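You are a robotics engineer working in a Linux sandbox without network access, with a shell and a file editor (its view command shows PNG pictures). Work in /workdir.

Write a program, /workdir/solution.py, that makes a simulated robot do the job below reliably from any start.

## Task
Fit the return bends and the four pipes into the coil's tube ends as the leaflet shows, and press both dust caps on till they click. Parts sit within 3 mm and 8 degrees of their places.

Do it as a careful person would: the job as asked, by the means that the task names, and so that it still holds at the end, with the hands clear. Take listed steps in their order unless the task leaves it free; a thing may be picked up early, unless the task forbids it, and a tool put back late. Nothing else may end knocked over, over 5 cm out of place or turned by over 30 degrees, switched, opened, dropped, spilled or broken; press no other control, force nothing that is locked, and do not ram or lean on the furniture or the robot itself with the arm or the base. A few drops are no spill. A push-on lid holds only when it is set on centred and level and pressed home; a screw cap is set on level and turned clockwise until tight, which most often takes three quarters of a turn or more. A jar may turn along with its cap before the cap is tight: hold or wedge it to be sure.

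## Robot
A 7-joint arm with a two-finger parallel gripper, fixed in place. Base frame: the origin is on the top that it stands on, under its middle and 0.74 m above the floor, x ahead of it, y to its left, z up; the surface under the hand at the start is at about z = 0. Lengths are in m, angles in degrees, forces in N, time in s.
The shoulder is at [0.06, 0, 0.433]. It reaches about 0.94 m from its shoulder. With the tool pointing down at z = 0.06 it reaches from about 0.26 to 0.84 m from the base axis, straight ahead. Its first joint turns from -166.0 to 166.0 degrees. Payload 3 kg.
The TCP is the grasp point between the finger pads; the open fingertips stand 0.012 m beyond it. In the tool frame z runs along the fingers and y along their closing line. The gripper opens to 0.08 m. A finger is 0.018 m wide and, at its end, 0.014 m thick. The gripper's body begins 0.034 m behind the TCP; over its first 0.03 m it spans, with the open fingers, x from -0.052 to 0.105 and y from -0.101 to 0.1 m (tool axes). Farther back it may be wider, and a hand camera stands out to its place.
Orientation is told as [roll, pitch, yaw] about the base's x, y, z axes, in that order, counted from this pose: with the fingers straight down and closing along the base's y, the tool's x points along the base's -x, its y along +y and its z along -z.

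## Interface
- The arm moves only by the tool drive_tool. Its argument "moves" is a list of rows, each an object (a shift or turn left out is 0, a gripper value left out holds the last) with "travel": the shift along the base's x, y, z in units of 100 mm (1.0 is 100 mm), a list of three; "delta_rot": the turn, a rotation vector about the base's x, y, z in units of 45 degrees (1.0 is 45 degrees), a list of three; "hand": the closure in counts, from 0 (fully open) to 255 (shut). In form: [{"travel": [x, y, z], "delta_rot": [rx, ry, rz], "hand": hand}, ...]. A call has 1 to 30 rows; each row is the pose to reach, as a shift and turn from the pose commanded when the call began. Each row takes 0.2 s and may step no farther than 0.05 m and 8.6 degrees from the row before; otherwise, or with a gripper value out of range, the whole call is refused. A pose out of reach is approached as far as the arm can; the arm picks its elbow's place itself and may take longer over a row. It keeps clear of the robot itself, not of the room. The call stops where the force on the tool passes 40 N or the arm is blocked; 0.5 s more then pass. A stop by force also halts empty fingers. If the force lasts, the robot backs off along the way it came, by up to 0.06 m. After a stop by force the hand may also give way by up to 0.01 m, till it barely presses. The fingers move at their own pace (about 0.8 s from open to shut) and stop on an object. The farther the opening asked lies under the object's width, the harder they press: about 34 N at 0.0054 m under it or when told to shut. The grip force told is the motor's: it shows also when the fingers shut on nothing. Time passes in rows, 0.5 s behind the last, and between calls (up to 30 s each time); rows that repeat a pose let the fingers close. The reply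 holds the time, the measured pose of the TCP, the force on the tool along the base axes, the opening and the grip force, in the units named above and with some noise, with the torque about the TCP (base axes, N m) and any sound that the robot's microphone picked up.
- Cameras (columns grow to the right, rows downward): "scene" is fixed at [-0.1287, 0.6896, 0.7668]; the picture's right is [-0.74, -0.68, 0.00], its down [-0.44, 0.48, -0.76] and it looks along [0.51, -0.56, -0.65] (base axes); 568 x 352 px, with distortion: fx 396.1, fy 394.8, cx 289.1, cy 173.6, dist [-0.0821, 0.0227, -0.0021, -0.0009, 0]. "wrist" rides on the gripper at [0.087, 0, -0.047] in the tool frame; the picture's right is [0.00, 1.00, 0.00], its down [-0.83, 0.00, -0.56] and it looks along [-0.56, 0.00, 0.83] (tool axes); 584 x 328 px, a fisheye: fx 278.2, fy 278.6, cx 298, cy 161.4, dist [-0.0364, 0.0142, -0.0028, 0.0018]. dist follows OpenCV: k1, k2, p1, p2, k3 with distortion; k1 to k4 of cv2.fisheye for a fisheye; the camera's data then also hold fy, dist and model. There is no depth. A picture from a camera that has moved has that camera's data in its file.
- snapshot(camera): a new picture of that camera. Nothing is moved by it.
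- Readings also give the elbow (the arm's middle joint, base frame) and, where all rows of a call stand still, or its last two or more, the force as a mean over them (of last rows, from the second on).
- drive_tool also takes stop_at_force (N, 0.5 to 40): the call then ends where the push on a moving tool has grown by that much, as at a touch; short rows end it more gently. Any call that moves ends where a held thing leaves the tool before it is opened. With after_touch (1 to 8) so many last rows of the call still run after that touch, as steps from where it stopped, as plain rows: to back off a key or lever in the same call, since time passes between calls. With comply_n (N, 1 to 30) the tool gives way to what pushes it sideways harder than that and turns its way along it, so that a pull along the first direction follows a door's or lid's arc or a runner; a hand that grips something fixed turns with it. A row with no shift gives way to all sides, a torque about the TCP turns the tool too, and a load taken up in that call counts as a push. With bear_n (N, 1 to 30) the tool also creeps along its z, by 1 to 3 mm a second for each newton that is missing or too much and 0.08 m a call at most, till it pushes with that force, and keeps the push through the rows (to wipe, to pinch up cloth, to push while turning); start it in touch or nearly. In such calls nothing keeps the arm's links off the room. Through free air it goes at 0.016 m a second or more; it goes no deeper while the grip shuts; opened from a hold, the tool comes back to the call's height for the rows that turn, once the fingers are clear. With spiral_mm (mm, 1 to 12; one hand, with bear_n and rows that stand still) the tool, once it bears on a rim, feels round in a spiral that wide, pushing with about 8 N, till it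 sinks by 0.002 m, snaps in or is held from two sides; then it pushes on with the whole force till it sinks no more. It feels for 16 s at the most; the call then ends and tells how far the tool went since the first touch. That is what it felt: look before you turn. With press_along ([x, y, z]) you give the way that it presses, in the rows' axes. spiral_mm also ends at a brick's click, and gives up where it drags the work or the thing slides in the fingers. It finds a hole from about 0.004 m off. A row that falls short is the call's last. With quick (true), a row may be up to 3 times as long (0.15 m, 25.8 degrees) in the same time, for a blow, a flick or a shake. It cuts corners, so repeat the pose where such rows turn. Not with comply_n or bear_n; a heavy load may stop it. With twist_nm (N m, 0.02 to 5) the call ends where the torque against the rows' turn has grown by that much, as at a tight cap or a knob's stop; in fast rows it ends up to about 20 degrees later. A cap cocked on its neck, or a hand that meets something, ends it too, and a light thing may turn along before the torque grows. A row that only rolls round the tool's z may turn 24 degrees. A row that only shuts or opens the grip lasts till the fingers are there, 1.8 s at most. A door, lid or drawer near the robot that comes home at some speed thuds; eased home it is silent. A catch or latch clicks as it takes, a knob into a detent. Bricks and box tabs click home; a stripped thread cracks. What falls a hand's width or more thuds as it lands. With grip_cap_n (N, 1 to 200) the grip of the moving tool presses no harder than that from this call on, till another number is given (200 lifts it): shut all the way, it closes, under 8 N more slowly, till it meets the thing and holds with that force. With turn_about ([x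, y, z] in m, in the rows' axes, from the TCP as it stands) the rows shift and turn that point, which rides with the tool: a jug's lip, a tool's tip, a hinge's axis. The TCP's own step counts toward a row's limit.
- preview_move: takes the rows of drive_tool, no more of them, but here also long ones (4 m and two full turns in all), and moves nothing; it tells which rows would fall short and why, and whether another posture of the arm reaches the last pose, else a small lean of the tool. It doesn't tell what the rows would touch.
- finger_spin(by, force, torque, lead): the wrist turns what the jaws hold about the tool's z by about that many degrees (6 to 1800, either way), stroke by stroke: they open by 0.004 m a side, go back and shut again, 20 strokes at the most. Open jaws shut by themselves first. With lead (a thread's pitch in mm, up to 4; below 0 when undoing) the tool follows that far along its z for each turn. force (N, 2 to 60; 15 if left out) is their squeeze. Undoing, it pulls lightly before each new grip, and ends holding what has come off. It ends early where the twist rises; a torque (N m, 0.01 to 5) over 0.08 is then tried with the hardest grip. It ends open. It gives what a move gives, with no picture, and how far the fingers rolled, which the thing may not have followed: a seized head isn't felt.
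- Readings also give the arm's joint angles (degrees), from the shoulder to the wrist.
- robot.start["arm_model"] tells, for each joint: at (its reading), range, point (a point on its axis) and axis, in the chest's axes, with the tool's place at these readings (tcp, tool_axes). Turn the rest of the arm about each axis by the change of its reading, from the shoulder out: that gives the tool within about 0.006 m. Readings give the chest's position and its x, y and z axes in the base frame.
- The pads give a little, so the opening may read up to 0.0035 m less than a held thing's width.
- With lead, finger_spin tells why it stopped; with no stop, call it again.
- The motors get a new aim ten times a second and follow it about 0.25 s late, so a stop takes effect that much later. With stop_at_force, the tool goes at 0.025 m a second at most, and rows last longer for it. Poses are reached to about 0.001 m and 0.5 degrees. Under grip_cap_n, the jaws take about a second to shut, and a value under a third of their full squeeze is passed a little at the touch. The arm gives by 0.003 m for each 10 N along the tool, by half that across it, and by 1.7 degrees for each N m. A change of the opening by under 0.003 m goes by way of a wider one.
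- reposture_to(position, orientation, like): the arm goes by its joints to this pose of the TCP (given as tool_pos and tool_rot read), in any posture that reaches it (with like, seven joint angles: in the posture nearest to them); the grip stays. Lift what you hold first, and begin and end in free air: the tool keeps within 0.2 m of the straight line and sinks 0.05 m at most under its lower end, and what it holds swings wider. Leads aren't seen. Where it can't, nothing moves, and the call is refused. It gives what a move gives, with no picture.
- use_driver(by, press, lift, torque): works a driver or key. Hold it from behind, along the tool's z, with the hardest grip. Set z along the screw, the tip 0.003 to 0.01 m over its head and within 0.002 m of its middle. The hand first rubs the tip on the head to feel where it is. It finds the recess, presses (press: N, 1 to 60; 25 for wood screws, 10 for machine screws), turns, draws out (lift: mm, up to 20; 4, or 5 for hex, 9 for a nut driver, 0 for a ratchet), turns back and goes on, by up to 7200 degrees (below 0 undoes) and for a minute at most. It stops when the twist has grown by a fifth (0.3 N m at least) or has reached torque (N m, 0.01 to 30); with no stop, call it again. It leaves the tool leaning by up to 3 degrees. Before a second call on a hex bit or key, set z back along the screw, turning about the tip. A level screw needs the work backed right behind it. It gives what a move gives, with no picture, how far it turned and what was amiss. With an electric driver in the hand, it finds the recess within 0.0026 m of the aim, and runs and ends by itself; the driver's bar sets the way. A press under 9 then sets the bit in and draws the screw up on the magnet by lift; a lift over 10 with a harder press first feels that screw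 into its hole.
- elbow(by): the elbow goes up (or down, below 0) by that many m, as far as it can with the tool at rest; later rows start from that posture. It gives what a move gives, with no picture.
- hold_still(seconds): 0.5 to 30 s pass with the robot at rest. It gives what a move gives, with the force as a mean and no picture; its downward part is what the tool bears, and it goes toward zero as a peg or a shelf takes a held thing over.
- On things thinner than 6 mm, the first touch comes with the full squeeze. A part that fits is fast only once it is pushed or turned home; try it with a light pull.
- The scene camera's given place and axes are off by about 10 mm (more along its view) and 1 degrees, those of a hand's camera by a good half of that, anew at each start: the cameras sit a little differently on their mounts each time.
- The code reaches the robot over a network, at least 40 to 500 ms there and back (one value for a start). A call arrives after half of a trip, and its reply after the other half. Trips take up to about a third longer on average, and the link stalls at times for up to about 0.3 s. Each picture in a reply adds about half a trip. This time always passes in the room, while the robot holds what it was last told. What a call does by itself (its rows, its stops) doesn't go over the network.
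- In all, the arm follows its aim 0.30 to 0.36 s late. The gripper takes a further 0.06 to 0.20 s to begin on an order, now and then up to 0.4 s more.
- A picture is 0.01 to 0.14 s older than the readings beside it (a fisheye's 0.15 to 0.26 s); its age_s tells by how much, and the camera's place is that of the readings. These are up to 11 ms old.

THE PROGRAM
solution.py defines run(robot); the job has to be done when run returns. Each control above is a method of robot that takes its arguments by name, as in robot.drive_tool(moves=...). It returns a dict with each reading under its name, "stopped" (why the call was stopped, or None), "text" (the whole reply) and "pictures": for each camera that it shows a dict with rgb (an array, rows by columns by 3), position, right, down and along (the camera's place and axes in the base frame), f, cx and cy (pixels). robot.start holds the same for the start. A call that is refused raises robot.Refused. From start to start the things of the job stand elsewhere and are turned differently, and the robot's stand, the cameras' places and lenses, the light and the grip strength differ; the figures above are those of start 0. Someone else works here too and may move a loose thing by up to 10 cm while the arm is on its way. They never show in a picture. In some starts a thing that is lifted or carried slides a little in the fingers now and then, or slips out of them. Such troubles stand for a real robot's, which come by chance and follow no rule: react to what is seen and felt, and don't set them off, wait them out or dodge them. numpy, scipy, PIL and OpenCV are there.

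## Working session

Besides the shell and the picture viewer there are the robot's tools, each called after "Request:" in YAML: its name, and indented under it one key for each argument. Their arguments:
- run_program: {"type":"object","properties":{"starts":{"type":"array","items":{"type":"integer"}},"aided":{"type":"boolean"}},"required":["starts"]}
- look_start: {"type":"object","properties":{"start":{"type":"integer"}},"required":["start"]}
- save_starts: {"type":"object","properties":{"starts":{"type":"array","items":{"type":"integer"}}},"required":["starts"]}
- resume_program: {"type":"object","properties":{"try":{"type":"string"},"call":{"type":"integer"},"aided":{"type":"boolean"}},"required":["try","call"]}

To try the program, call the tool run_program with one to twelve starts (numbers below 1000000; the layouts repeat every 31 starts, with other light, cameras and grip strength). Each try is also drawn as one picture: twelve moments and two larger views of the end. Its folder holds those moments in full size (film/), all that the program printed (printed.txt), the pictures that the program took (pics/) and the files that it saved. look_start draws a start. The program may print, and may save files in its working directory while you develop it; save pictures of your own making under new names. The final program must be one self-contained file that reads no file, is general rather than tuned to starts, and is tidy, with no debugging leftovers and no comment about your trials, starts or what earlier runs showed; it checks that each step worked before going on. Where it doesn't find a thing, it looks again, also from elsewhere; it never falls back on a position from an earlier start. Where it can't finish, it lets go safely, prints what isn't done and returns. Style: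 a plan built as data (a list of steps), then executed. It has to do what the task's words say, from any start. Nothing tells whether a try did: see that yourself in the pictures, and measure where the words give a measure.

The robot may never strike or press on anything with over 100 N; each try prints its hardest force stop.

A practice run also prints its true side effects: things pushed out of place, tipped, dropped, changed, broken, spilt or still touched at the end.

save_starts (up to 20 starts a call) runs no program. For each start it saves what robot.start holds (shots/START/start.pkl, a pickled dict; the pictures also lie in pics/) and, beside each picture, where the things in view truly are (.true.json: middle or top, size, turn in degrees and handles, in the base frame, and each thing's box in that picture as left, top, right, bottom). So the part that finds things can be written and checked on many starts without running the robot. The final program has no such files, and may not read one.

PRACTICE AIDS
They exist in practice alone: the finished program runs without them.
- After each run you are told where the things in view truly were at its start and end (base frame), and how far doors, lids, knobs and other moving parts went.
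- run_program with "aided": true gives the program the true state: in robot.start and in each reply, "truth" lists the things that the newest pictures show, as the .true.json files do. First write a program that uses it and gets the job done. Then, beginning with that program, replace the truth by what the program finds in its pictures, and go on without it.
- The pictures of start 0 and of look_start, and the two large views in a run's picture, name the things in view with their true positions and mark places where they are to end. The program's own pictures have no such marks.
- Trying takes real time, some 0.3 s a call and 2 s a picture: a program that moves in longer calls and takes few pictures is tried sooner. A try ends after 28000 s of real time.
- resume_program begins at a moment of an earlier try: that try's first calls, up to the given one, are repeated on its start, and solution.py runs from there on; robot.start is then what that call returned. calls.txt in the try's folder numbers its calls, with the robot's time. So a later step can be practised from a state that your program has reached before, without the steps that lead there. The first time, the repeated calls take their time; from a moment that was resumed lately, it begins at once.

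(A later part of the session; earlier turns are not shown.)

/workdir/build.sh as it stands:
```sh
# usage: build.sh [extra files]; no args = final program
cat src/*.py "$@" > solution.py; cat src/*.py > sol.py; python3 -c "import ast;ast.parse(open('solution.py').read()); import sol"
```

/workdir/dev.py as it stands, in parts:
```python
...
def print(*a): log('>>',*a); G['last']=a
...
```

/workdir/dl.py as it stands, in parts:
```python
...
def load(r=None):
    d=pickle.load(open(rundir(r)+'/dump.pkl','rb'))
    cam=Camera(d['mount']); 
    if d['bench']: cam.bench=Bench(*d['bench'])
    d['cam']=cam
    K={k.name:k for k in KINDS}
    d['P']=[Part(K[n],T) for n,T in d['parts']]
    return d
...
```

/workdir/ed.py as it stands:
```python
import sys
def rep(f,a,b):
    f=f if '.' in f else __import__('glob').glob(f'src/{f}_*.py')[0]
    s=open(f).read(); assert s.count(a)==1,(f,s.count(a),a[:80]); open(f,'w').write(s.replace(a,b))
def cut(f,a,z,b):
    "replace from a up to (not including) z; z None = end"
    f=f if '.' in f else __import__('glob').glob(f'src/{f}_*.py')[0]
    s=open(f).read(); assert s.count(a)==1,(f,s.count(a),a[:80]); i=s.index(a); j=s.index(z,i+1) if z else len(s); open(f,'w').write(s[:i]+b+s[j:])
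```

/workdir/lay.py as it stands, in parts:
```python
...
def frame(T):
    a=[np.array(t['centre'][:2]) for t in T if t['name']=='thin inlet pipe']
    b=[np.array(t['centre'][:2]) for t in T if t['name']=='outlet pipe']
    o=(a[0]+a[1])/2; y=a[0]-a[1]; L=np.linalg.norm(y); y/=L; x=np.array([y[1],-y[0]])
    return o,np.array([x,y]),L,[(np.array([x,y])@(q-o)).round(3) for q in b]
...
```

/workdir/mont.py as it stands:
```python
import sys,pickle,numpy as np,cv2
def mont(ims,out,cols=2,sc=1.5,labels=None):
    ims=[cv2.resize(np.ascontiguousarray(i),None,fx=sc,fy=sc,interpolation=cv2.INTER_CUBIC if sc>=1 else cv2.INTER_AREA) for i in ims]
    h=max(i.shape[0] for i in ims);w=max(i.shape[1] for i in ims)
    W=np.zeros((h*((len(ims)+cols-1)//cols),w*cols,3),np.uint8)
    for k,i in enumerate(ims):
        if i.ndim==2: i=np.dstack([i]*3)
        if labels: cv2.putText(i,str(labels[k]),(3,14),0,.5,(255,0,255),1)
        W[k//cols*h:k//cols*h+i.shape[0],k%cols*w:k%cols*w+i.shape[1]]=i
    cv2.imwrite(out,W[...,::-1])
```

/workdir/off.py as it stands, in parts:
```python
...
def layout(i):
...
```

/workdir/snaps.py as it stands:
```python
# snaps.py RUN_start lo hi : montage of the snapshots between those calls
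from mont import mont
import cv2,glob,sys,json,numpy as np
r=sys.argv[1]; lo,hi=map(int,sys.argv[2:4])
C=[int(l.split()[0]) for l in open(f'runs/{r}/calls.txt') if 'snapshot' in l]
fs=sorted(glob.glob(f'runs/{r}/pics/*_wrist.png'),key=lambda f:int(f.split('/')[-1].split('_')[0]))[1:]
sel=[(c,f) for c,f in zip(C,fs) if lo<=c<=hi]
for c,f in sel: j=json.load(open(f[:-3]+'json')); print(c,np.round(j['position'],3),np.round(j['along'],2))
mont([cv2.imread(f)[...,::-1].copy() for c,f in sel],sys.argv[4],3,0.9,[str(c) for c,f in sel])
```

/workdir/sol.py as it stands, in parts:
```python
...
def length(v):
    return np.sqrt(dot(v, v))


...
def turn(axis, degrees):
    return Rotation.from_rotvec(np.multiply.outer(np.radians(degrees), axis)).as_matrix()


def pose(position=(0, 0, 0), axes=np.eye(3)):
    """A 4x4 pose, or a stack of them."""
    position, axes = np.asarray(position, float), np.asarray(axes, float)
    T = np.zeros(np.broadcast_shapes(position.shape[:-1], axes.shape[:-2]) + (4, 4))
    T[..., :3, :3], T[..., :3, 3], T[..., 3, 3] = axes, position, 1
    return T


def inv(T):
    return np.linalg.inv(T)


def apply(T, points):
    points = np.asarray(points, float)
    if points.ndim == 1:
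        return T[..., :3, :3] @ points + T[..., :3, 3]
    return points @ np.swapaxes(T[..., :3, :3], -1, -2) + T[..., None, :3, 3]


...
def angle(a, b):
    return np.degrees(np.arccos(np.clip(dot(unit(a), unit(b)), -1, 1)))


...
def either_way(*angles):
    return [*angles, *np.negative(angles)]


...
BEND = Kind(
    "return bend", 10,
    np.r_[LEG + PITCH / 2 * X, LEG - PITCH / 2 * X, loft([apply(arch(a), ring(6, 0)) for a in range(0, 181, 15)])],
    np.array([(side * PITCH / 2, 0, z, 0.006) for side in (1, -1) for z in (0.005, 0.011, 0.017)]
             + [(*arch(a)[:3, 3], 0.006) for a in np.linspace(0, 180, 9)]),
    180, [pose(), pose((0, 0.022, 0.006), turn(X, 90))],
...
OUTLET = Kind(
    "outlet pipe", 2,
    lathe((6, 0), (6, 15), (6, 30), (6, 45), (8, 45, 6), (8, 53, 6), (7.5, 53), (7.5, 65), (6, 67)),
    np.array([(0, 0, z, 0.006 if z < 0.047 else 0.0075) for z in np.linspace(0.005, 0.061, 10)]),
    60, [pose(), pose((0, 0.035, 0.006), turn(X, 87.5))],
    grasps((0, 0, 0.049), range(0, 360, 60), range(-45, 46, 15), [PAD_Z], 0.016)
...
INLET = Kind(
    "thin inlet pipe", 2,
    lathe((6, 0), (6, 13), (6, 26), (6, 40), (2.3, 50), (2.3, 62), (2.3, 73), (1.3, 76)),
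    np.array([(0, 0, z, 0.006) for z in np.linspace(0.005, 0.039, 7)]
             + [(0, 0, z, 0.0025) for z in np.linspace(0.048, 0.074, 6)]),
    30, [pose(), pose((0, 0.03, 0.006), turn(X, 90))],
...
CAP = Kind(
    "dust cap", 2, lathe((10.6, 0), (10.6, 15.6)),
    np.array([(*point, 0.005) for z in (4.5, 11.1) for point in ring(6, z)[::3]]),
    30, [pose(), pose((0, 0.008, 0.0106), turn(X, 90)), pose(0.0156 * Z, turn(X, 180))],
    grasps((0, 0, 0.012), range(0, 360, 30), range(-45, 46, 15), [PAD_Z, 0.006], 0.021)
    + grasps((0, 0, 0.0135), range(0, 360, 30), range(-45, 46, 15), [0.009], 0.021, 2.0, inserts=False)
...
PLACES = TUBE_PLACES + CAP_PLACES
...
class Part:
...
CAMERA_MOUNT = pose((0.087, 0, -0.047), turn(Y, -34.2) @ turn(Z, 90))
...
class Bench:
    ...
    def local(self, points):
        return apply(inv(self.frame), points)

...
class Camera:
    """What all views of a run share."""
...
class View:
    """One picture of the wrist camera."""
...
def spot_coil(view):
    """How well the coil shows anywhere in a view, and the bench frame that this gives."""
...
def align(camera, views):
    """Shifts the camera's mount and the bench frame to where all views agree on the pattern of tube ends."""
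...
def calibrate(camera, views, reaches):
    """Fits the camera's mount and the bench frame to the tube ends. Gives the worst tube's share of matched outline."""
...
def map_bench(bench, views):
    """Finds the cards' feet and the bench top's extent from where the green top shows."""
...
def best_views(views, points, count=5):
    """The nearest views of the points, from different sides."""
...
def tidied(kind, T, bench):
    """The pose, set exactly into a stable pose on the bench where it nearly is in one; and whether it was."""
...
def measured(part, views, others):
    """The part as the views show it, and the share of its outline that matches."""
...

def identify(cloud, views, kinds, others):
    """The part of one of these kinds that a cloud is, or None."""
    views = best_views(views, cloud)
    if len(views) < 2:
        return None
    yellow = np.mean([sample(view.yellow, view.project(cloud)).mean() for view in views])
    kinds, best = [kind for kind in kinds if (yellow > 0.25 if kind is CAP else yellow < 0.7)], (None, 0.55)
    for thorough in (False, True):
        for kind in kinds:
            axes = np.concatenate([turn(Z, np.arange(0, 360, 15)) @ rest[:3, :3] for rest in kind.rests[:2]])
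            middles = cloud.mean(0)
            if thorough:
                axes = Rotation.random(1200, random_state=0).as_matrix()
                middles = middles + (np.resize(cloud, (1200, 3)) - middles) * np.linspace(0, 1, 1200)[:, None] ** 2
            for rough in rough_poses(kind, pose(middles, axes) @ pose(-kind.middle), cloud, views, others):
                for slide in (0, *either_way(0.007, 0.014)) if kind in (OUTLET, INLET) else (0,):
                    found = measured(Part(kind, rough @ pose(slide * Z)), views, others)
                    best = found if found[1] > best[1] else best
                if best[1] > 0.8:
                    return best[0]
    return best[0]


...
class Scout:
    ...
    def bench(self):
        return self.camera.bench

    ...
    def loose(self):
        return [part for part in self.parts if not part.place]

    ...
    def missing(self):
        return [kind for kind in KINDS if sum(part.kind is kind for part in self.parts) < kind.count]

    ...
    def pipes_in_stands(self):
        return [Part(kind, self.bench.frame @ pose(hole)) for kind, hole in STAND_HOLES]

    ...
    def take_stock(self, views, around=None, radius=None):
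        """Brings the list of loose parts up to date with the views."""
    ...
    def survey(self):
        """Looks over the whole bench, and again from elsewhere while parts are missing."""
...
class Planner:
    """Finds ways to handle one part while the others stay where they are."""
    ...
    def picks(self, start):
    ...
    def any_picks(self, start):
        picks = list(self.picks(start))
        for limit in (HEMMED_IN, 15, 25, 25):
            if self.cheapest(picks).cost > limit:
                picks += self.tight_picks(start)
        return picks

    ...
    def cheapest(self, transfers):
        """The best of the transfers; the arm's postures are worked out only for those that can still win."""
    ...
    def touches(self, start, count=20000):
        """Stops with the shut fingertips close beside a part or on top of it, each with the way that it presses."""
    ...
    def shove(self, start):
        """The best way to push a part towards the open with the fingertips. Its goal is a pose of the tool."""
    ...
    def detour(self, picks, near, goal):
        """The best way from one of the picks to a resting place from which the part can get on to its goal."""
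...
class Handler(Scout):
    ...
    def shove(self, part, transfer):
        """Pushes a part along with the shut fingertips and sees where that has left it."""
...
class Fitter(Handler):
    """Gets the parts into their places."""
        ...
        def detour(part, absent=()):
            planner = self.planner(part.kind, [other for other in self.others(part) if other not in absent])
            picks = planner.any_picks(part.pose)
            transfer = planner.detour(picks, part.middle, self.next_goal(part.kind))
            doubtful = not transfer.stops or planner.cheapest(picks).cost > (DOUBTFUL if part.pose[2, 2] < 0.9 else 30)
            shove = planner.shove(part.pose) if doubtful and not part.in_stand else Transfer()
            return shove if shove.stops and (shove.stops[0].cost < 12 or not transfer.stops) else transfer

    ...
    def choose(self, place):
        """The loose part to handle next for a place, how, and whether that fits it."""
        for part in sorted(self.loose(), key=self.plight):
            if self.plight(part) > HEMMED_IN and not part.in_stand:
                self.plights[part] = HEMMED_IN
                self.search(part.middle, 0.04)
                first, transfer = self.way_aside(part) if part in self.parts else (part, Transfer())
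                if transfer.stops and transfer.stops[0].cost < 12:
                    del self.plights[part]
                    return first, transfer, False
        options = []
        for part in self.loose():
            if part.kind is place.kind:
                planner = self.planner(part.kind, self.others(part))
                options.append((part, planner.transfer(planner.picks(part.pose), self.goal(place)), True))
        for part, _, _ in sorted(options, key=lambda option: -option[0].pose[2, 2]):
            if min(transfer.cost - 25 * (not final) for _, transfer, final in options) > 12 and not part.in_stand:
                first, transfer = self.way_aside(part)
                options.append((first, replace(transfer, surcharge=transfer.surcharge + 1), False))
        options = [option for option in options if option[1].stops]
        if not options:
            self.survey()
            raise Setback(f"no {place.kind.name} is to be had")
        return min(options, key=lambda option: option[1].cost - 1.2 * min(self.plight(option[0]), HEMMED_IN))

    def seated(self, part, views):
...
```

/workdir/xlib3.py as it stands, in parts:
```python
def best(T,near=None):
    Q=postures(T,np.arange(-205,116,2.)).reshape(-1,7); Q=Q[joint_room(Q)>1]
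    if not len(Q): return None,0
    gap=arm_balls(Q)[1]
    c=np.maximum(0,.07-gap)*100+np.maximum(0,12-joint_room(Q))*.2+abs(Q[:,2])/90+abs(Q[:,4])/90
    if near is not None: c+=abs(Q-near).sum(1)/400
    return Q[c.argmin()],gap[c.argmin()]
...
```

View /workdir/pics/m1.png

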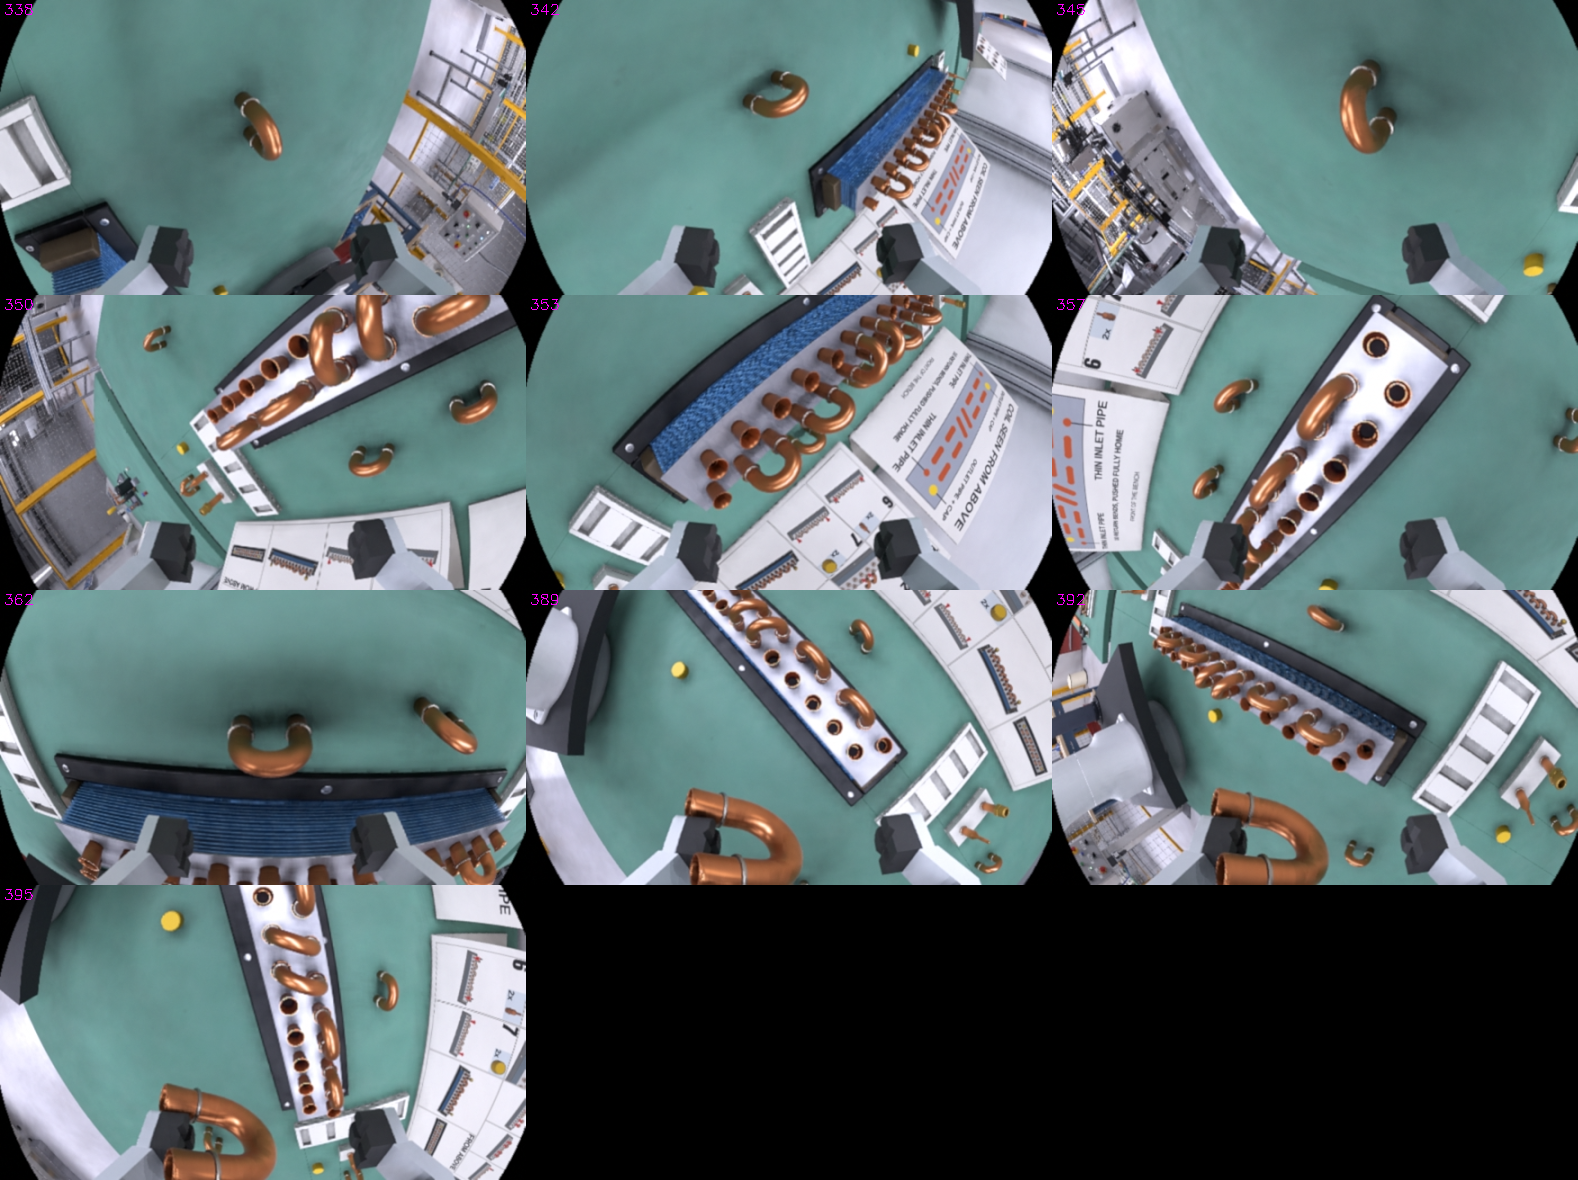

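View /workdir/pics/m3.png

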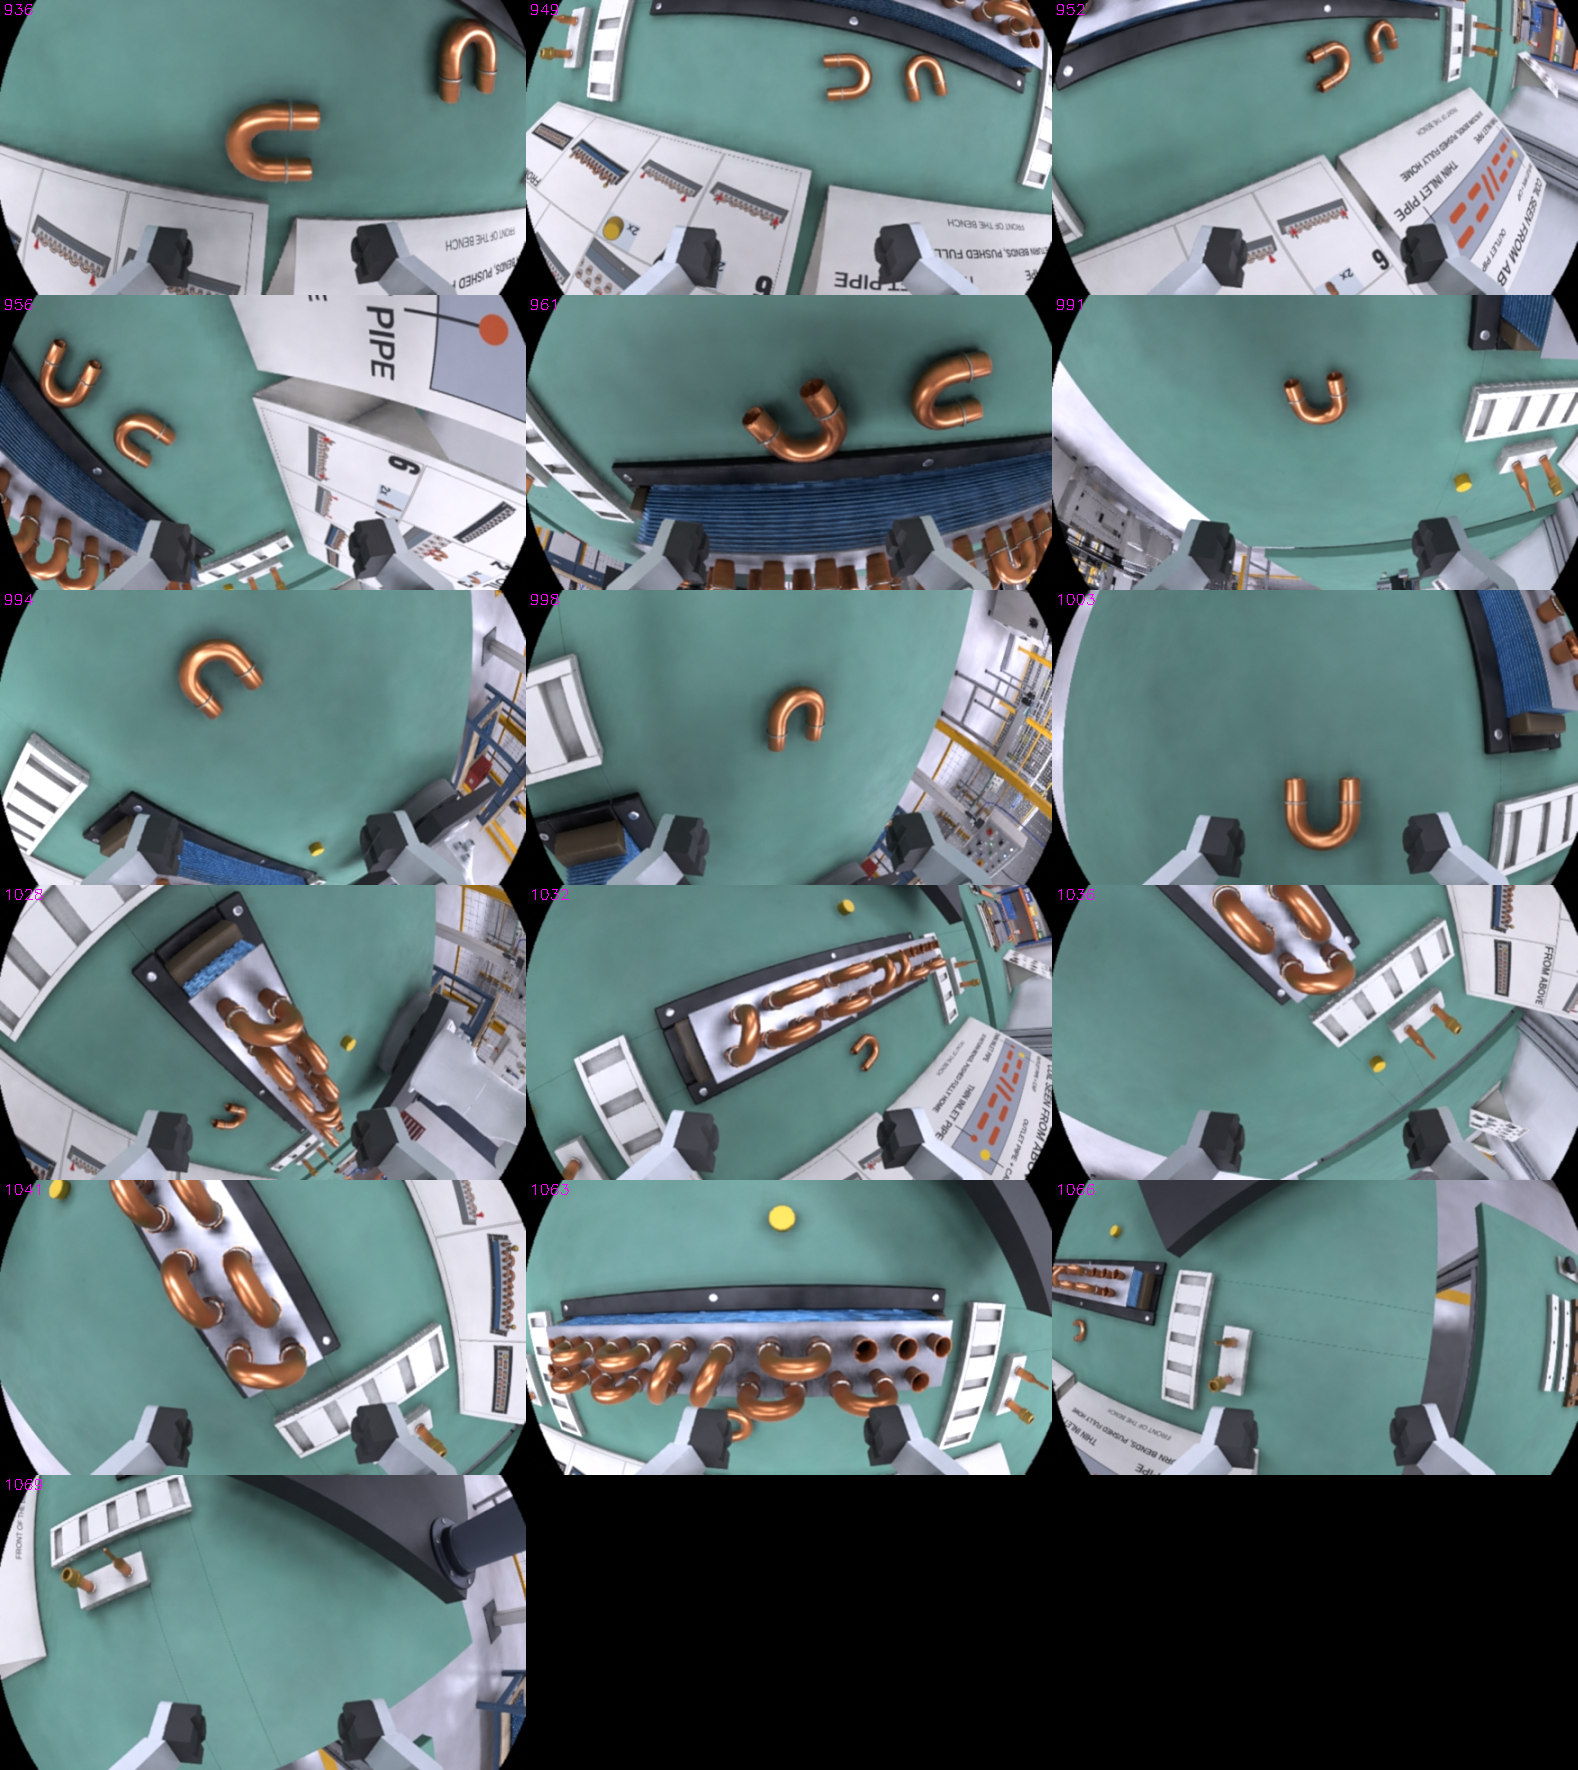

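```bash
cd /workdir; cat mc.py; cat > t24.py <<'EOF'
from off import *
b,parts=layout(23); near=np.array([0,0,0,130,0,50,0.]); rng=np.random.default_rng(0)
others=[p for p in parts if p.kind is not BEND]+[Part(p.kind,b.frame@p.pose) for p in PLACES[:9]]
for s in (1,-1):
    T=pose((.453,.107,.006),turn(Z,-118)@turn(X,s*90))@pose(-.022*Z); T=tidied(BEND,T,b)[0]
    print(b.local(apply(T,BEND.middle)),(inv(b.frame)@T)[:3,2])
    for foot in (.175,.165,.155):
        b.card_foot[b.card_foot<.2]=foot
        pl=Planner(b,BEND,others,near,[],rng); t=time.time()
        p0=list(pl.picks(T)); P=pl.any_picks(T); sh=pl.shove(T); d=pl.detour(P,T[:3,3],b.frame@PLACES[9].pose)
        print(foot,len(p0),pl.cheapest(p0).cost,len(P),pl.cheapest(P).cost,d.cost,len(pl.touches(T)),sh.cost,time.time()-t)
EOF
python3 t24.py; python3 - <<'EOF'
from dl import *
for f in sorted(glob.glob('runs/0[24][589]_*/dump.pkl'))[-30::3]:
    b=load(f[:-9])['cam'].bench; print(f,b.card_foot[200:1400:60].round(3))
EOF
```

```text
# Monte Carlo of dropped parts resting against something: mc.py seed n
from off import *
near=np.array([0,0,0,130,0,50,0.])
def make(n):
    rng=np.random.default_rng(n); i=int(rng.integers(31)); b,parts=layout(i); kind=KINDS[[0,0,1,2,3][n%5]]
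    ks=[k for k,pl in enumerate(PLACES) if pl.kind is kind]; k=rng.choice(ks)
    O=[Part(pl.kind,b.frame@pl.pose,pl) for pl in PLACES[:k]]+[p for p in parts if KINDS.index(p.kind)>KINDS.index(kind)]
    room=Room(b,O); src=rng.choice([p for p in parts if p.kind is kind]).middle
    def free(T):
        P=apply(T,kind.pieces.reshape(-1,3)); return (room.height(P)<=P[:,2]+.0003).all() and length((P-SHOULDER+(.06,0,0))[:,:2]).min()>.1
    while True:
        c=src+rng.uniform()*(apply(b.frame,PLACES[k].pose[:3,3])-src)+rng.normal(0,.05,3); c[2]=0
        T=pose(c,turn(Z,rng.uniform(0,360)))@kind.rests[rng.integers(3) if kind is CAP else 1]
        if free(T): break
    w=turn(Z,rng.uniform(0,360))@X*.001
    for _ in range(int(rng.exponential(20 if kind is BEND else 50))):
        if free(shifted(T,w)): T=shifted(T,w)
    return i,b,Part(kind,T),O
if __name__=='__main__':
  N=0
  for n in eval(sys.argv[1]):
    i,b,p,O=make(n); pl=Planner(b,p.kind,O,near,[],np.random.default_rng(0)); c=pl.cheapest(pl.any_picks(p.pose)); N+=1
    if c.cost>14: print(n,'L%d'%i,p.kind.name[-9:],b.local(p.middle)[:2].round(3),'base',p.middle[:2].round(2),'%.0f'%c.cost,flush=True)
  print('of',N)
[0.0957 0.0065 0.006 ] [-0.2924  0.9563  0.    ]
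0.175 10 3.1545132076645563 10 3.1545132076645563 13.800239452884652 51 27.169793557999874 5.427034139633179
0.165 10 3.1545132076645563 10 3.1545132076645563 13.800239452884652 46 25.3659043948953 5.337871551513672
0.155 10 3.1545132076645563 10 3.1545132076645563 13.800239452884652 49 25.36594687162744 5.2915449142456055
[0.0962 0.0048 0.006 ] [ 0.2924 -0.9563  0.    ]
0.175 10 3.154513207664557 10 3.154513207664557 13.601640574700092 32 26.702542862002367 5.297846555709839
0.165 10 3.154513207664557 10 3.154513207664557 13.601640574700092 43 27.187734859186335 4.990590810775757
0.155 10 3.154513207664557 10 3.154513207664557 13.601640574700092 38 25.407344610431966 5.19805645942688
runs/028_start76/dump.pkl [0.398 0.398 0.398 0.214 0.21  0.21  0.21  0.202 0.202 0.202 0.398 0.226 0.222 0.218 0.218 0.214 0.21  0.21  0.398 0.398]
runs/028_start85/dump.pkl [0.398 0.398 0.398 0.186 0.186 0.186 0.19  0.194 0.194 0.198 0.294 0.21  0.206 0.206 0.206 0.206 0.206 0.21  0.262 0.398]
runs/029_start1/dump.pkl [0.398 0.398 0.398 0.206 0.202 0.198 0.198 0.194 0.19  0.19  0.318 0.202 0.198 0.194 0.194 0.182 0.182 0.182 0.398 0.398]
runs/029_start2/dump.pkl [0.398 0.398 0.398 0.226 0.222 0.21  0.21  0.206 0.202 0.202 0.398 0.198 0.198 0.198 0.206 0.206 0.21  0.214 0.398 0.398]
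runs/029_start6/dump.pkl [0.398 0.398 0.398 0.398 0.182 0.182 0.182 0.186 0.186 0.186 0.186 0.338 0.214 0.202 0.194 0.178 0.174 0.17  0.17  0.298]
runs/045_start107/dump.pkl [0.398 0.398 0.398 0.214 0.21  0.21  0.21  0.202 0.202 0.202 0.398 0.226 0.222 0.218 0.214 0.21  0.21  0.21  0.398 0.398]
runs/045_start15/dump.pkl [0.398 0.398 0.398 0.198 0.198 0.198 0.202 0.206 0.21  0.214 0.334 0.198 0.198 0.202 0.206 0.206 0.214 0.222 0.398 0.398]
runs/045_start26/dump.pkl [0.378 0.398 0.21  0.206 0.206 0.202 0.202 0.202 0.202 0.398 0.398 0.198 0.198 0.198 0.198 0.194 0.194 0.194 0.398 0.398]
runs/045_start45/dump.pkl [0.398 0.398 0.398 0.214 0.21  0.206 0.206 0.206 0.206 0.206 0.398 0.226 0.222 0.218 0.214 0.21  0.21  0.21  0.398 0.398]
runs/049_start160/dump.pkl [0.398 0.398 0.398 0.398 0.206 0.206 0.21  0.21  0.21  0.21  0.214 0.206 0.206 0.206 0.206 0.21  0.214 0.258 0.398 0.39 ]
```

```bash
cd /workdir; cat runs/050_start178/pics/004_wrist.json; cat > t25.py <<'EOF'
from dl import *
import json
r='050_start178'
C=[int(l.split()[0]) for l in open(f'runs/{r}/calls.txt') if 'snapshot' in l]
fs=sorted(glob.glob(f'runs/{r}/pics/*_wrist.png'),key=lambda f:int(f.split('/')[-1].split('_')[0]))[1:]
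cam=Camera()
def V(lo,hi):
    out=[]
    for c,f in zip(C,fs):
        if lo<=c<=hi:
            j=json.load(open(f[:-3]+'json')); j['rgb']=cv2.imread(f)[...,::-1]
            R=Rotation.from_matrix(np.c_[j['right'],j['down'],j['along']]).as_matrix()
            out.append(View(cam,j,pose(j['position'],R)@inv(CAMERA_MOUNT),.06))
    return out
s=Fitter.__new__(Fitter); s.camera=cam; s.parts=[]; s.capped=[]; s.failures=[]; s.rng=np.random.default_rng(0); s.held=None
v=V(0,C[8]); best=max((spot_coil(x) for x in v[:3]),key=lambda x:x[0]); cam.bench=Bench(best[1]); align(cam,v); print(calibrate(cam,v,(8,5,3,2,2)),cam.bench.frame[:3,3])
def show():
    print([(p.kind.name[-4:],s.bench.local(p.middle).round(3).tolist(),int(angle(p.pose[:3,2],Z))) for p in s.loose()],[k.name for k in s.missing()]); print(s.bench.card_foot[500:1100:40].round(3),len(s.bench.bare))
v=V(0,63); map_bench(s.bench,v); s.parts=s.pipes_in_stands(); s.take_stock(v); show()
s.parts=[p for p in s.parts if p.kind is not BEND]+[Part(p.kind,s.bench.frame@p.pose,p) for p in PLACES[:9]]
v=V(1064,1090); map_bench(s.bench,v); s.take_stock(v); show()
pickle.dump((s.bench.frame,s.bench.card_foot,s.bench.bare,[(p.kind.name,p.pose) for p in s.parts]),open('s178.pkl','wb'))
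p=[p for p in s.loose() if p.kind is BEND][0]; T=p.pose
pl=Planner(s.bench,BEND,s.others(p),np.array([0,0,0,130,0,50,0.]),[],s.rng); t=time.time()
p0=list(pl.picks(T)); P=pl.any_picks(T); sh=pl.shove(T); d=pl.detour(P,T[:3,3],s.bench.frame@PLACES[9].pose)
print(len(p0),pl.cheapest(p0).cost,len(P),pl.cheapest(P).cost,d.cost,len(pl.touches(T)),sh.cost,time.time()-t)
EOF
python3 t25.py
```

```text
{"position": [0.3155, 0.257, 0.4194], "right": [-0.7082, 0.706, 0.0011], "down": [0.697, 0.6989, 0.1601], "along": [0.1123, 0.1141, -0.9871], "f": 278.2, "cx": 298.0, "cy": 161.4, "fy": 278.6, "dist": [-0.0364, 0.0142, -0.0028, 0.0018], "model": "fisheye", "age_s": 0.233}0.8379446640316206 [0.388  0.0363 0.0004]
[('pipe', [0.05, -0.38, 0.033], 0), ('pipe', [0.05, 0.38, 0.033], 0), ('pipe', [0.1, -0.38, 0.042], 0), ('pipe', [0.1, 0.38, 0.042], 0), ('bend', [0.138, 0.088, 0.023], 0), ('bend', [0.134, -0.168, 0.023], 0), ('bend', [0.106, -0.07, 0.023], 0), ('bend', [0.089, 0.044, 0.023], 0), ('bend', [0.063, -0.168, 0.027], 12), ('bend', [-0.179, 0.085, 0.023], 0), ('bend', [0.098, -0.018, 0.023], 0), ('bend', [0.06, -0.487, 0.023], 0), ('bend', [-0.006, 0.402, 0.023], 0), ('bend', [-0.007, 0.51, 0.023], 0), (' cap', [-0.11, 0.063, 0.008], 0), (' cap', [-0.015, -0.419, 0.008], 92)] []
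[0.186 0.19  0.19  0.19  0.194 0.194 0.198 0.198 0.214 0.214 0.21  0.206 0.206 0.206 0.206] 40705
[('pipe', [0.05, -0.38, 0.033], 0), ('pipe', [0.05, 0.38, 0.033], 0), ('pipe', [0.1, -0.38, 0.042], 0), ('pipe', [0.1, 0.38, 0.042], 0), (' cap', [-0.11, 0.063, 0.008], 0), (' cap', [-0.016, -0.419, 0.008], 87), ('bend', [0.096, 0.006, 0.006], 89)] []
[0.182 0.182 0.186 0.19  0.19  0.19  0.194 0.194 0.21  0.21  0.21  0.21  0.21  0.21  0.206] 35056
7 3.155107311200942 7 3.155107311200942 13.811388797852532 21 27.170126279858206 5.405675411224365
```

```bash
cd /workdir
python3 - <<'EOF'
L=[l.split() for l in open('/workdir/runs/050_start170/calls.txt')]
import itertools
out=[];n=0
for k,g in itertools.groupby(L,key=lambda l:l[3][0]):
    g=list(g); out.append((f'[{g[0][0]}]' if k=='p' or (k=='d' and len(g)==1 and out and out[-1][0]=='r') else '')+k+(str(len(g)) if len(g)>1 else ''))
print(' '.join(out).replace(' h s','L')[:6000])
print({len(l) for l in L})
EOF
python3 - <<'EOF'
from dl import *
n=0
for f in sorted(glob.glob('runs/0*/dump.pkl')):
    if f[5:8] in ('028','035','040','045','049'):
        d=load(f[:-9]); n+=1
        c=[(int(angle(T[:3,2],Z)),apply(T,CAP.middle).round(4)) for k,T,_ in d['stock'][0][3] if k=='dust cap' and T[2,2]<.99]
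        if c: print(f,c)
print(n)
EOF
sed -i '/^s.parts=\[p for p in s.parts if p.kind is not BEND\]/,$d' t25.py; cat >> t25.py <<'EOF'
s.parts=[p for p in s.parts if p.kind is not BEND]+[Part(p.kind,s.bench.frame@p.pose,p) for p in PLACES[:6]]
K=[c for c in C if 387<c<470]; print(K)
for hi in (13,18,21):
    v=V(K[6],K[hi]); map_bench(s.bench,v); s.take_stock(v); show()
    for p in s.loose():
        if p.kind is BEND: g=best_views(v,p.spine); print(len(g),measured(p,g,s.others(p))[1])
EOF
python3 t25.py | tail -n +4
```

```text
d rL rL rL r2L rL rL rL rL rL rL rL rL r3L rL rL r3L rL r3L rL rL r [70]p d s d8 r8 [89]d rL rL r2L r2L r2L r2L r2 [114]p d s d7 r9 [133]p d11 rL r2L r2L r2 [158]p d s d7 r3 [171]p d9L r2 [185]p d s d6 r [195]d rL rL rL rL rL r2L rL rL r2L r2 [227]p d s d8 r7 [245]d rL rL r2L r2L rL rL rL r2L rL rL rL r2L rL r2L rL rL rL r2L r2L rL rL rL r2L rL rL rL r2L rL rL rL rL rL r2L r2L rL r3L rL r3L rL r2L r3L r2L rL r3L rL rL r2L rL r [413]p d s d6 r9 [431]p d8 r2L r2L r2L rL r2L r2L r2 [465]p d s d8 r5 [481]p d8L r2 [494]p d s d7 r3 [507]p d10L r2 [522]p d s d7 r5 [537]p d10L r2 [552]p d s d4 r12 [571]p d11L r2 [587]p d s d4 r12 [606]p d9L r2 [620]p d s d7 r6 [636]p d11L r2 [652]p d s d7 r2 [664]p d7 r2L rL r2L r [684]p d s d7 r5 [699]p d10L r2 [714]p d s d7 r6 [730]p d8 rL rL rL r [749]p d s d7 r5 [764]p d6 r8 [779]p d10 r2L rL r2L d rL r2L rL r2 [814]p d s d6 r8 [831]p d11L r2 [847]p d s d7 r [858]p d8 rL rL rL r2 [878]p d s d4 r16 [901]p d12 r2L r2L rL r2 [927]p d s d6 r12 [948]p d5 r9 [963]p d9 rL rL r2L d r2L r2L r2L r2 [998]p d s d6 r11 [1018]p d9 r9 [1037]p d11 rL r2L r2L d r2L r2L r2L r2 [1075]p d s d8 r6 [1092]p d12 r2L rL r2L r [1117]p d s d5 r23 [1148]p d6L r2 [1159]p d s d7 r13 [1182]p d11L r2 [1198]p d s d7 r9 [1217]p d9L r2 [1231]p d s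 d7 r5 [1246]p d12L r2 [1263]p d s d7 r7 [1280]p d11L r2L rL r2L rL rL r2L r2 [1317]p d s d4 r15 [1339]p d11L r2 [1355]p d s d8 r15 [1381]p d14L r2L rL r2L rL rL r2L d
{4}
runs/035_start113/dump.pkl [(73, array([-0.0722,  0.3648,  0.0161]))]
50
[389, 392, 395, 398, 401, 404, 407, 410, 413, 417, 421, 424, 428, 432, 438, 443, 447, 452, 457, 461, 464, 468]
[('pipe', [0.05, -0.38, 0.033], 0), ('pipe', [0.05, 0.38, 0.033], 0), ('pipe', [0.1, -0.38, 0.042], 0), ('pipe', [0.1, 0.38, 0.042], 0), (' cap', [-0.109, 0.063, 0.008], 0), (' cap', [-0.016, -0.419, 0.011], 90), ('bend', [0.106, -0.07, 0.023], 0), ('bend', [-0.174, -0.26, 0.023], 0), ('bend', [0.061, -0.486, 0.023], 0)] ['return bend']
[0.186 0.186 0.19  0.19  0.19  0.194 0.194 0.198 0.21  0.206 0.206 0.206 0.206 0.206 0.206] 30289
4 0.7723577235772358
4 0.8984375
2 0.7722772277227723
[('pipe', [0.05, 0.38, 0.033], 0), ('pipe', [0.1, -0.38, 0.042], 0), ('pipe', [0.1, 0.38, 0.042], 0), (' cap', [-0.11, 0.063, 0.008], 0), (' cap', [-0.016, -0.419, 0.011], 90), ('bend', [0.106, -0.07, 0.023], 0), ('bend', [-0.174, -0.26, 0.023], 0), ('bend', [0.06, -0.486, 0.023], 0), ('pipe', [0.05, -0.38, 0.031], 0)] ['return bend']
[0.186 0.186 0.19  0.19  0.19  0.194 0.194 0.198 0.21  0.206 0.206 0.206 0.206 0.206 0.206] 36472
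4 0.7692307692307693
5 0.8866279069767442
4 0.648
[('pipe', [0.05, 0.38, 0.033], 0), ('pipe', [0.1, -0.38, 0.042], 0), ('pipe', [0.1, 0.38, 0.042], 0), (' cap', [-0.109, 0.063, 0.008], 0), (' cap', [-0.016, -0.419, 0.011], 90), ('bend', [0.106, -0.07, 0.023], 0), ('bend', [-0.174, -0.26, 0.023], 0), ('bend', [0.06, -0.486, 0.023], 0), ('pipe', [0.05, -0.38, 0.031], 0)] ['return bend']
[0.186 0.186 0.19  0.19  0.19  0.194 0.194 0.198 0.21  0.206 0.206 0.206 0.206 0.206 0.206] 37196
4 0.7723577235772358
5 0.8924418604651163
4 0.648
```

```bash
cd /workdir; sed -i '/^K=\[c for/,$d' t25.py; cat >> t25.py <<'EOF'
cap=[p for p in s.parts if p.kind is CAP][1]
for vv in (V(0,63),V(404,430)):
  g=best_views(vv,cap.spine); print([round(float(length(x.eye-cap.middle)),2) for x in g])
  for T in (cap.pose,pose(cap.middle*(1,1,0))):
    q,m=measured(Part(CAP,T),g,s.others(cap)); print(angle(q.pose[:3,2],Z),q.middle,m)
A=apply(s.bench.frame,PLACES[6].pose[:3,3]); K=[c for c in C if 387<c<470]
def bends(): print([(s.bench.local(p.middle).round(3).tolist(),int(angle(p.pose[:3,2],Z))) for p in s.loose() if p.kind is BEND])
s.take_stock(V(330,362)); s.parts=[p for p in s.parts if length(s.bench.local(p.middle)-(.098,-.018,.023))>.01]; bends()
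for v,a,r in [(V(K[0],K[2]),A,.22),(V(K[0],K[5]),A,.3),(V(K[6],K[13]),None,None),(V(K[6],K[18]),None,None),(V(K[19],K[21]),None,None),(V(482,489),apply(s.bench.frame,(-.174,-.26,0)),.16),(V(506,513),apply(s.bench.frame,(.106,-.07,0)),.16)]:
    s.take_stock(v,a,r); bends()
EOF
python3 t25.py | tail -n +4; python3 snaps.py 050_start178 450 470 pics/m1.png
```

```text
[0.32, 0.35, 0.38, 0.54, 0.38]
94.53820684280916 [ 0.6734 -0.2708  0.0082] 0.6666666666666666
0.0020633693715952995 [ 0.6733 -0.2706  0.0082] 0.8541666666666666
[0.35, 0.37, 0.46, 0.57]
89.99936472532605 [ 0.6728 -0.2706  0.011 ] 0.6701030927835051
0.0009885371625339286 [ 0.6732 -0.2704  0.0082] 0.9375
[([-0.174, -0.26, 0.023], 0), ([0.089, 0.044, 0.023], 0), ([0.106, -0.071, 0.023], 0)]
[([-0.175, -0.261, 0.023], 0), ([0.106, -0.07, 0.023], 0)]
[([-0.174, -0.26, 0.023], 0), ([0.106, -0.071, 0.023], 0)]
[([-0.174, -0.26, 0.023], 0), ([0.106, -0.07, 0.023], 0), ([0.061, -0.486, 0.023], 0)]
[([-0.174, -0.26, 0.023], 0), ([0.106, -0.07, 0.023], 0), ([0.06, -0.486, 0.023], 0)]
[([-0.174, -0.26, 0.023], 0), ([0.106, -0.07, 0.023], 0), ([0.06, -0.486, 0.023], 0)]
[([0.106, -0.07, 0.023], 0), ([0.06, -0.486, 0.023], 0), ([-0.164, -0.255, 0.023], 0)]
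[([0.06, -0.486, 0.023], 0), ([-0.164, -0.255, 0.023], 0), ([0.12, -0.07, 0.023], 0)]
452 [0.131 0.501 0.307] [-0.02  0.   -1.  ]
457 [ 0.693 -0.121  0.33 ] [ 0.02 -0.26 -0.97]
461 [0.186 0.247 0.208] [ 0.   -0.45 -0.89]
464 [0.198 0.283 0.191] [-0.25 -0.55 -0.8 ]
468 [0.3   0.215 0.158] [-0.73 -0.26 -0.63]
```

View /workdir/pics/m1.png

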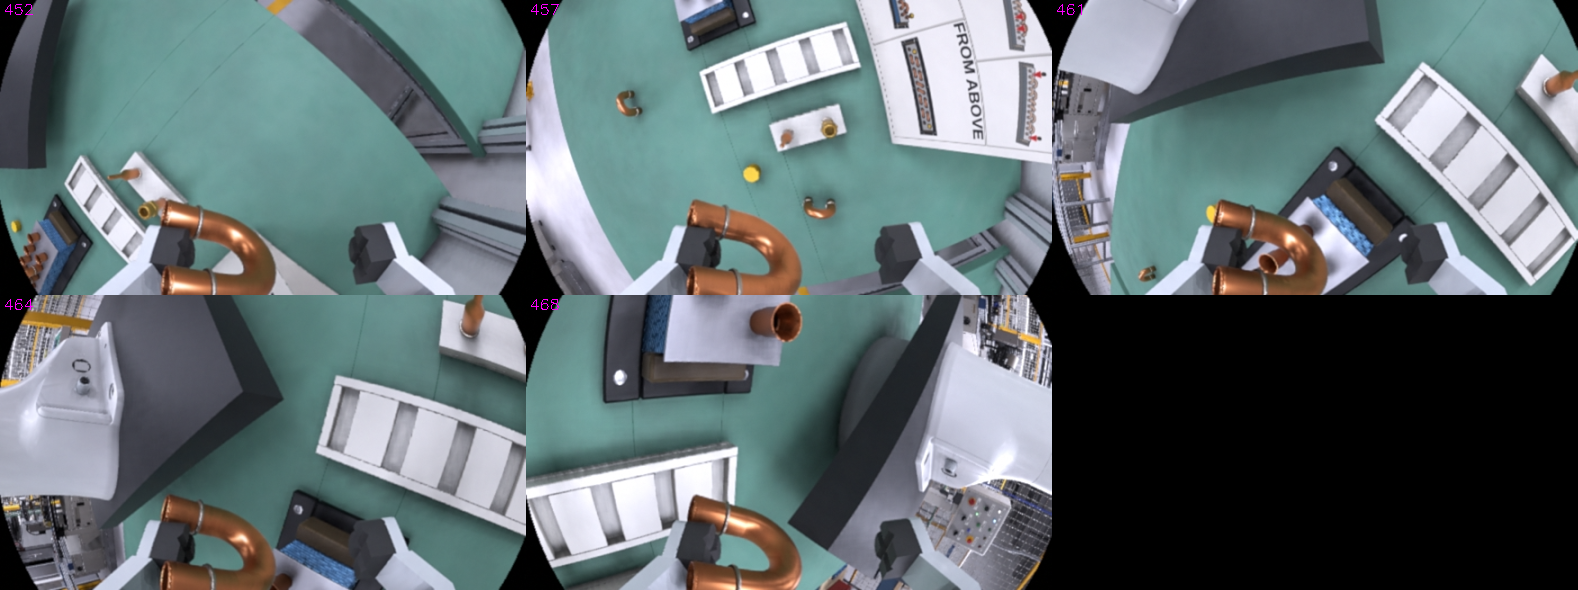

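```bash
cd /workdir; cp sol.py sol_old.py; python3 - <<'EOF'
from ed import *
rep('i','''        if not options:
            self.survey()
''','''        if not options:
            # A part that is out of reach may be a false sighting that stands in for the real one.
            self.parts = [part for part in self.parts if part.place or part.in_stand or part.kind is not place.kind]
            self.survey()
''')
rep('e','''def identify(cloud, views, kinds, others):
''','''def lookalikes(kind, T):
    """A pose and those easily mistaken for it: a pipe farther along its axis, a cap standing instead of lying."""
    if kind is CAP:
        return [T, pose(apply(T, CAP.middle) - CAP.middle)]
    return [T] + [T @ pose(slide * Z) for slide in either_way(0.007, 0.014) if kind is not BEND]


def identify(cloud, views, kinds, others):
''')
rep('e','''                for slide in (0, *either_way(0.007, 0.014)) if kind in (OUTLET, INLET) else (0,):
                    found = measured(Part(kind, rough @ pose(slide * Z)), views, others)
''','''                for T in lookalikes(kind, rough):
                    found = measured(Part(kind, T), views, others)
''')
EOF
sh build.sh; cat capset.py; cat capv.py | head -30
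```

```text
# collect cap observations (with truth) from aided dumps
from dl import *
out=[]
for s in (1,6,12,21,2,8,19,23):
    d=load('24_%d'%s); K={k.name:k for k in KINDS}; seen=[]
    for npic,nv,a,P in d['stock']:
        for k,T,pl in P:
            if k=='dust cap' and not pl and not any(np.allclose(T,U) for U in seen):
                seen.append(T); c=apply(T,CAP.middle)
                tr=[t for p in d['pics'][npic-nv:npic] for t in p[3] if t['name']==k and length(c-t['centre'])<.006]
                if tr: out.append((s,npic,nv,T,tr[-1],[(k2,T2) for k2,T2,_ in P if T2 is not T]))
pickle.dump(out,open('caps.pkl','wb'))
print([(i,o[0],int(angle(o[3][:3,2],Z)),int(o[4]['tilt'])) for i,o in enumerate(out)])
from dl import *
from mont import mont
import functools
C=pickle.load(open('caps.pkl','rb')); K={k.name:k for k in KINDS}
@functools.cache
def D(s):
    d=load('24_%d'%s); [view(d,i) for i in range(8)]; return d
def case(i):
    s,npic,nv,T,tr,O=C[i]; d=D(s); p=Part(CAP,T)
    return p,best_views([view(d,k) for k in range(npic-nv,npic)],p.spine),tr,[Part(K[k],T) for k,T in O]
def crop(v,p,h=.02,n=75):
    c=v.project(p); S=n/(h/length(p-v.eye)*280)
    return cv2.warpAffine(v.rgb,np.array([[S,0,n-S*c[0]],[0,S,n-S*c[1]]]),(2*n,2*n),flags=cv2.INTER_CUBIC)
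if __name__=='__main__':
    ims=[];L=[]
    for i in map(int,sys.argv[1:]):
        p,V,tr,O=case(i)
        for v in (V*3)[:3]: ims.append(crop(v,p.middle)); L.append('%d t%d'%(i,tr['tilt']))
    mont(ims,'pics/c.png',9,1,L)
```

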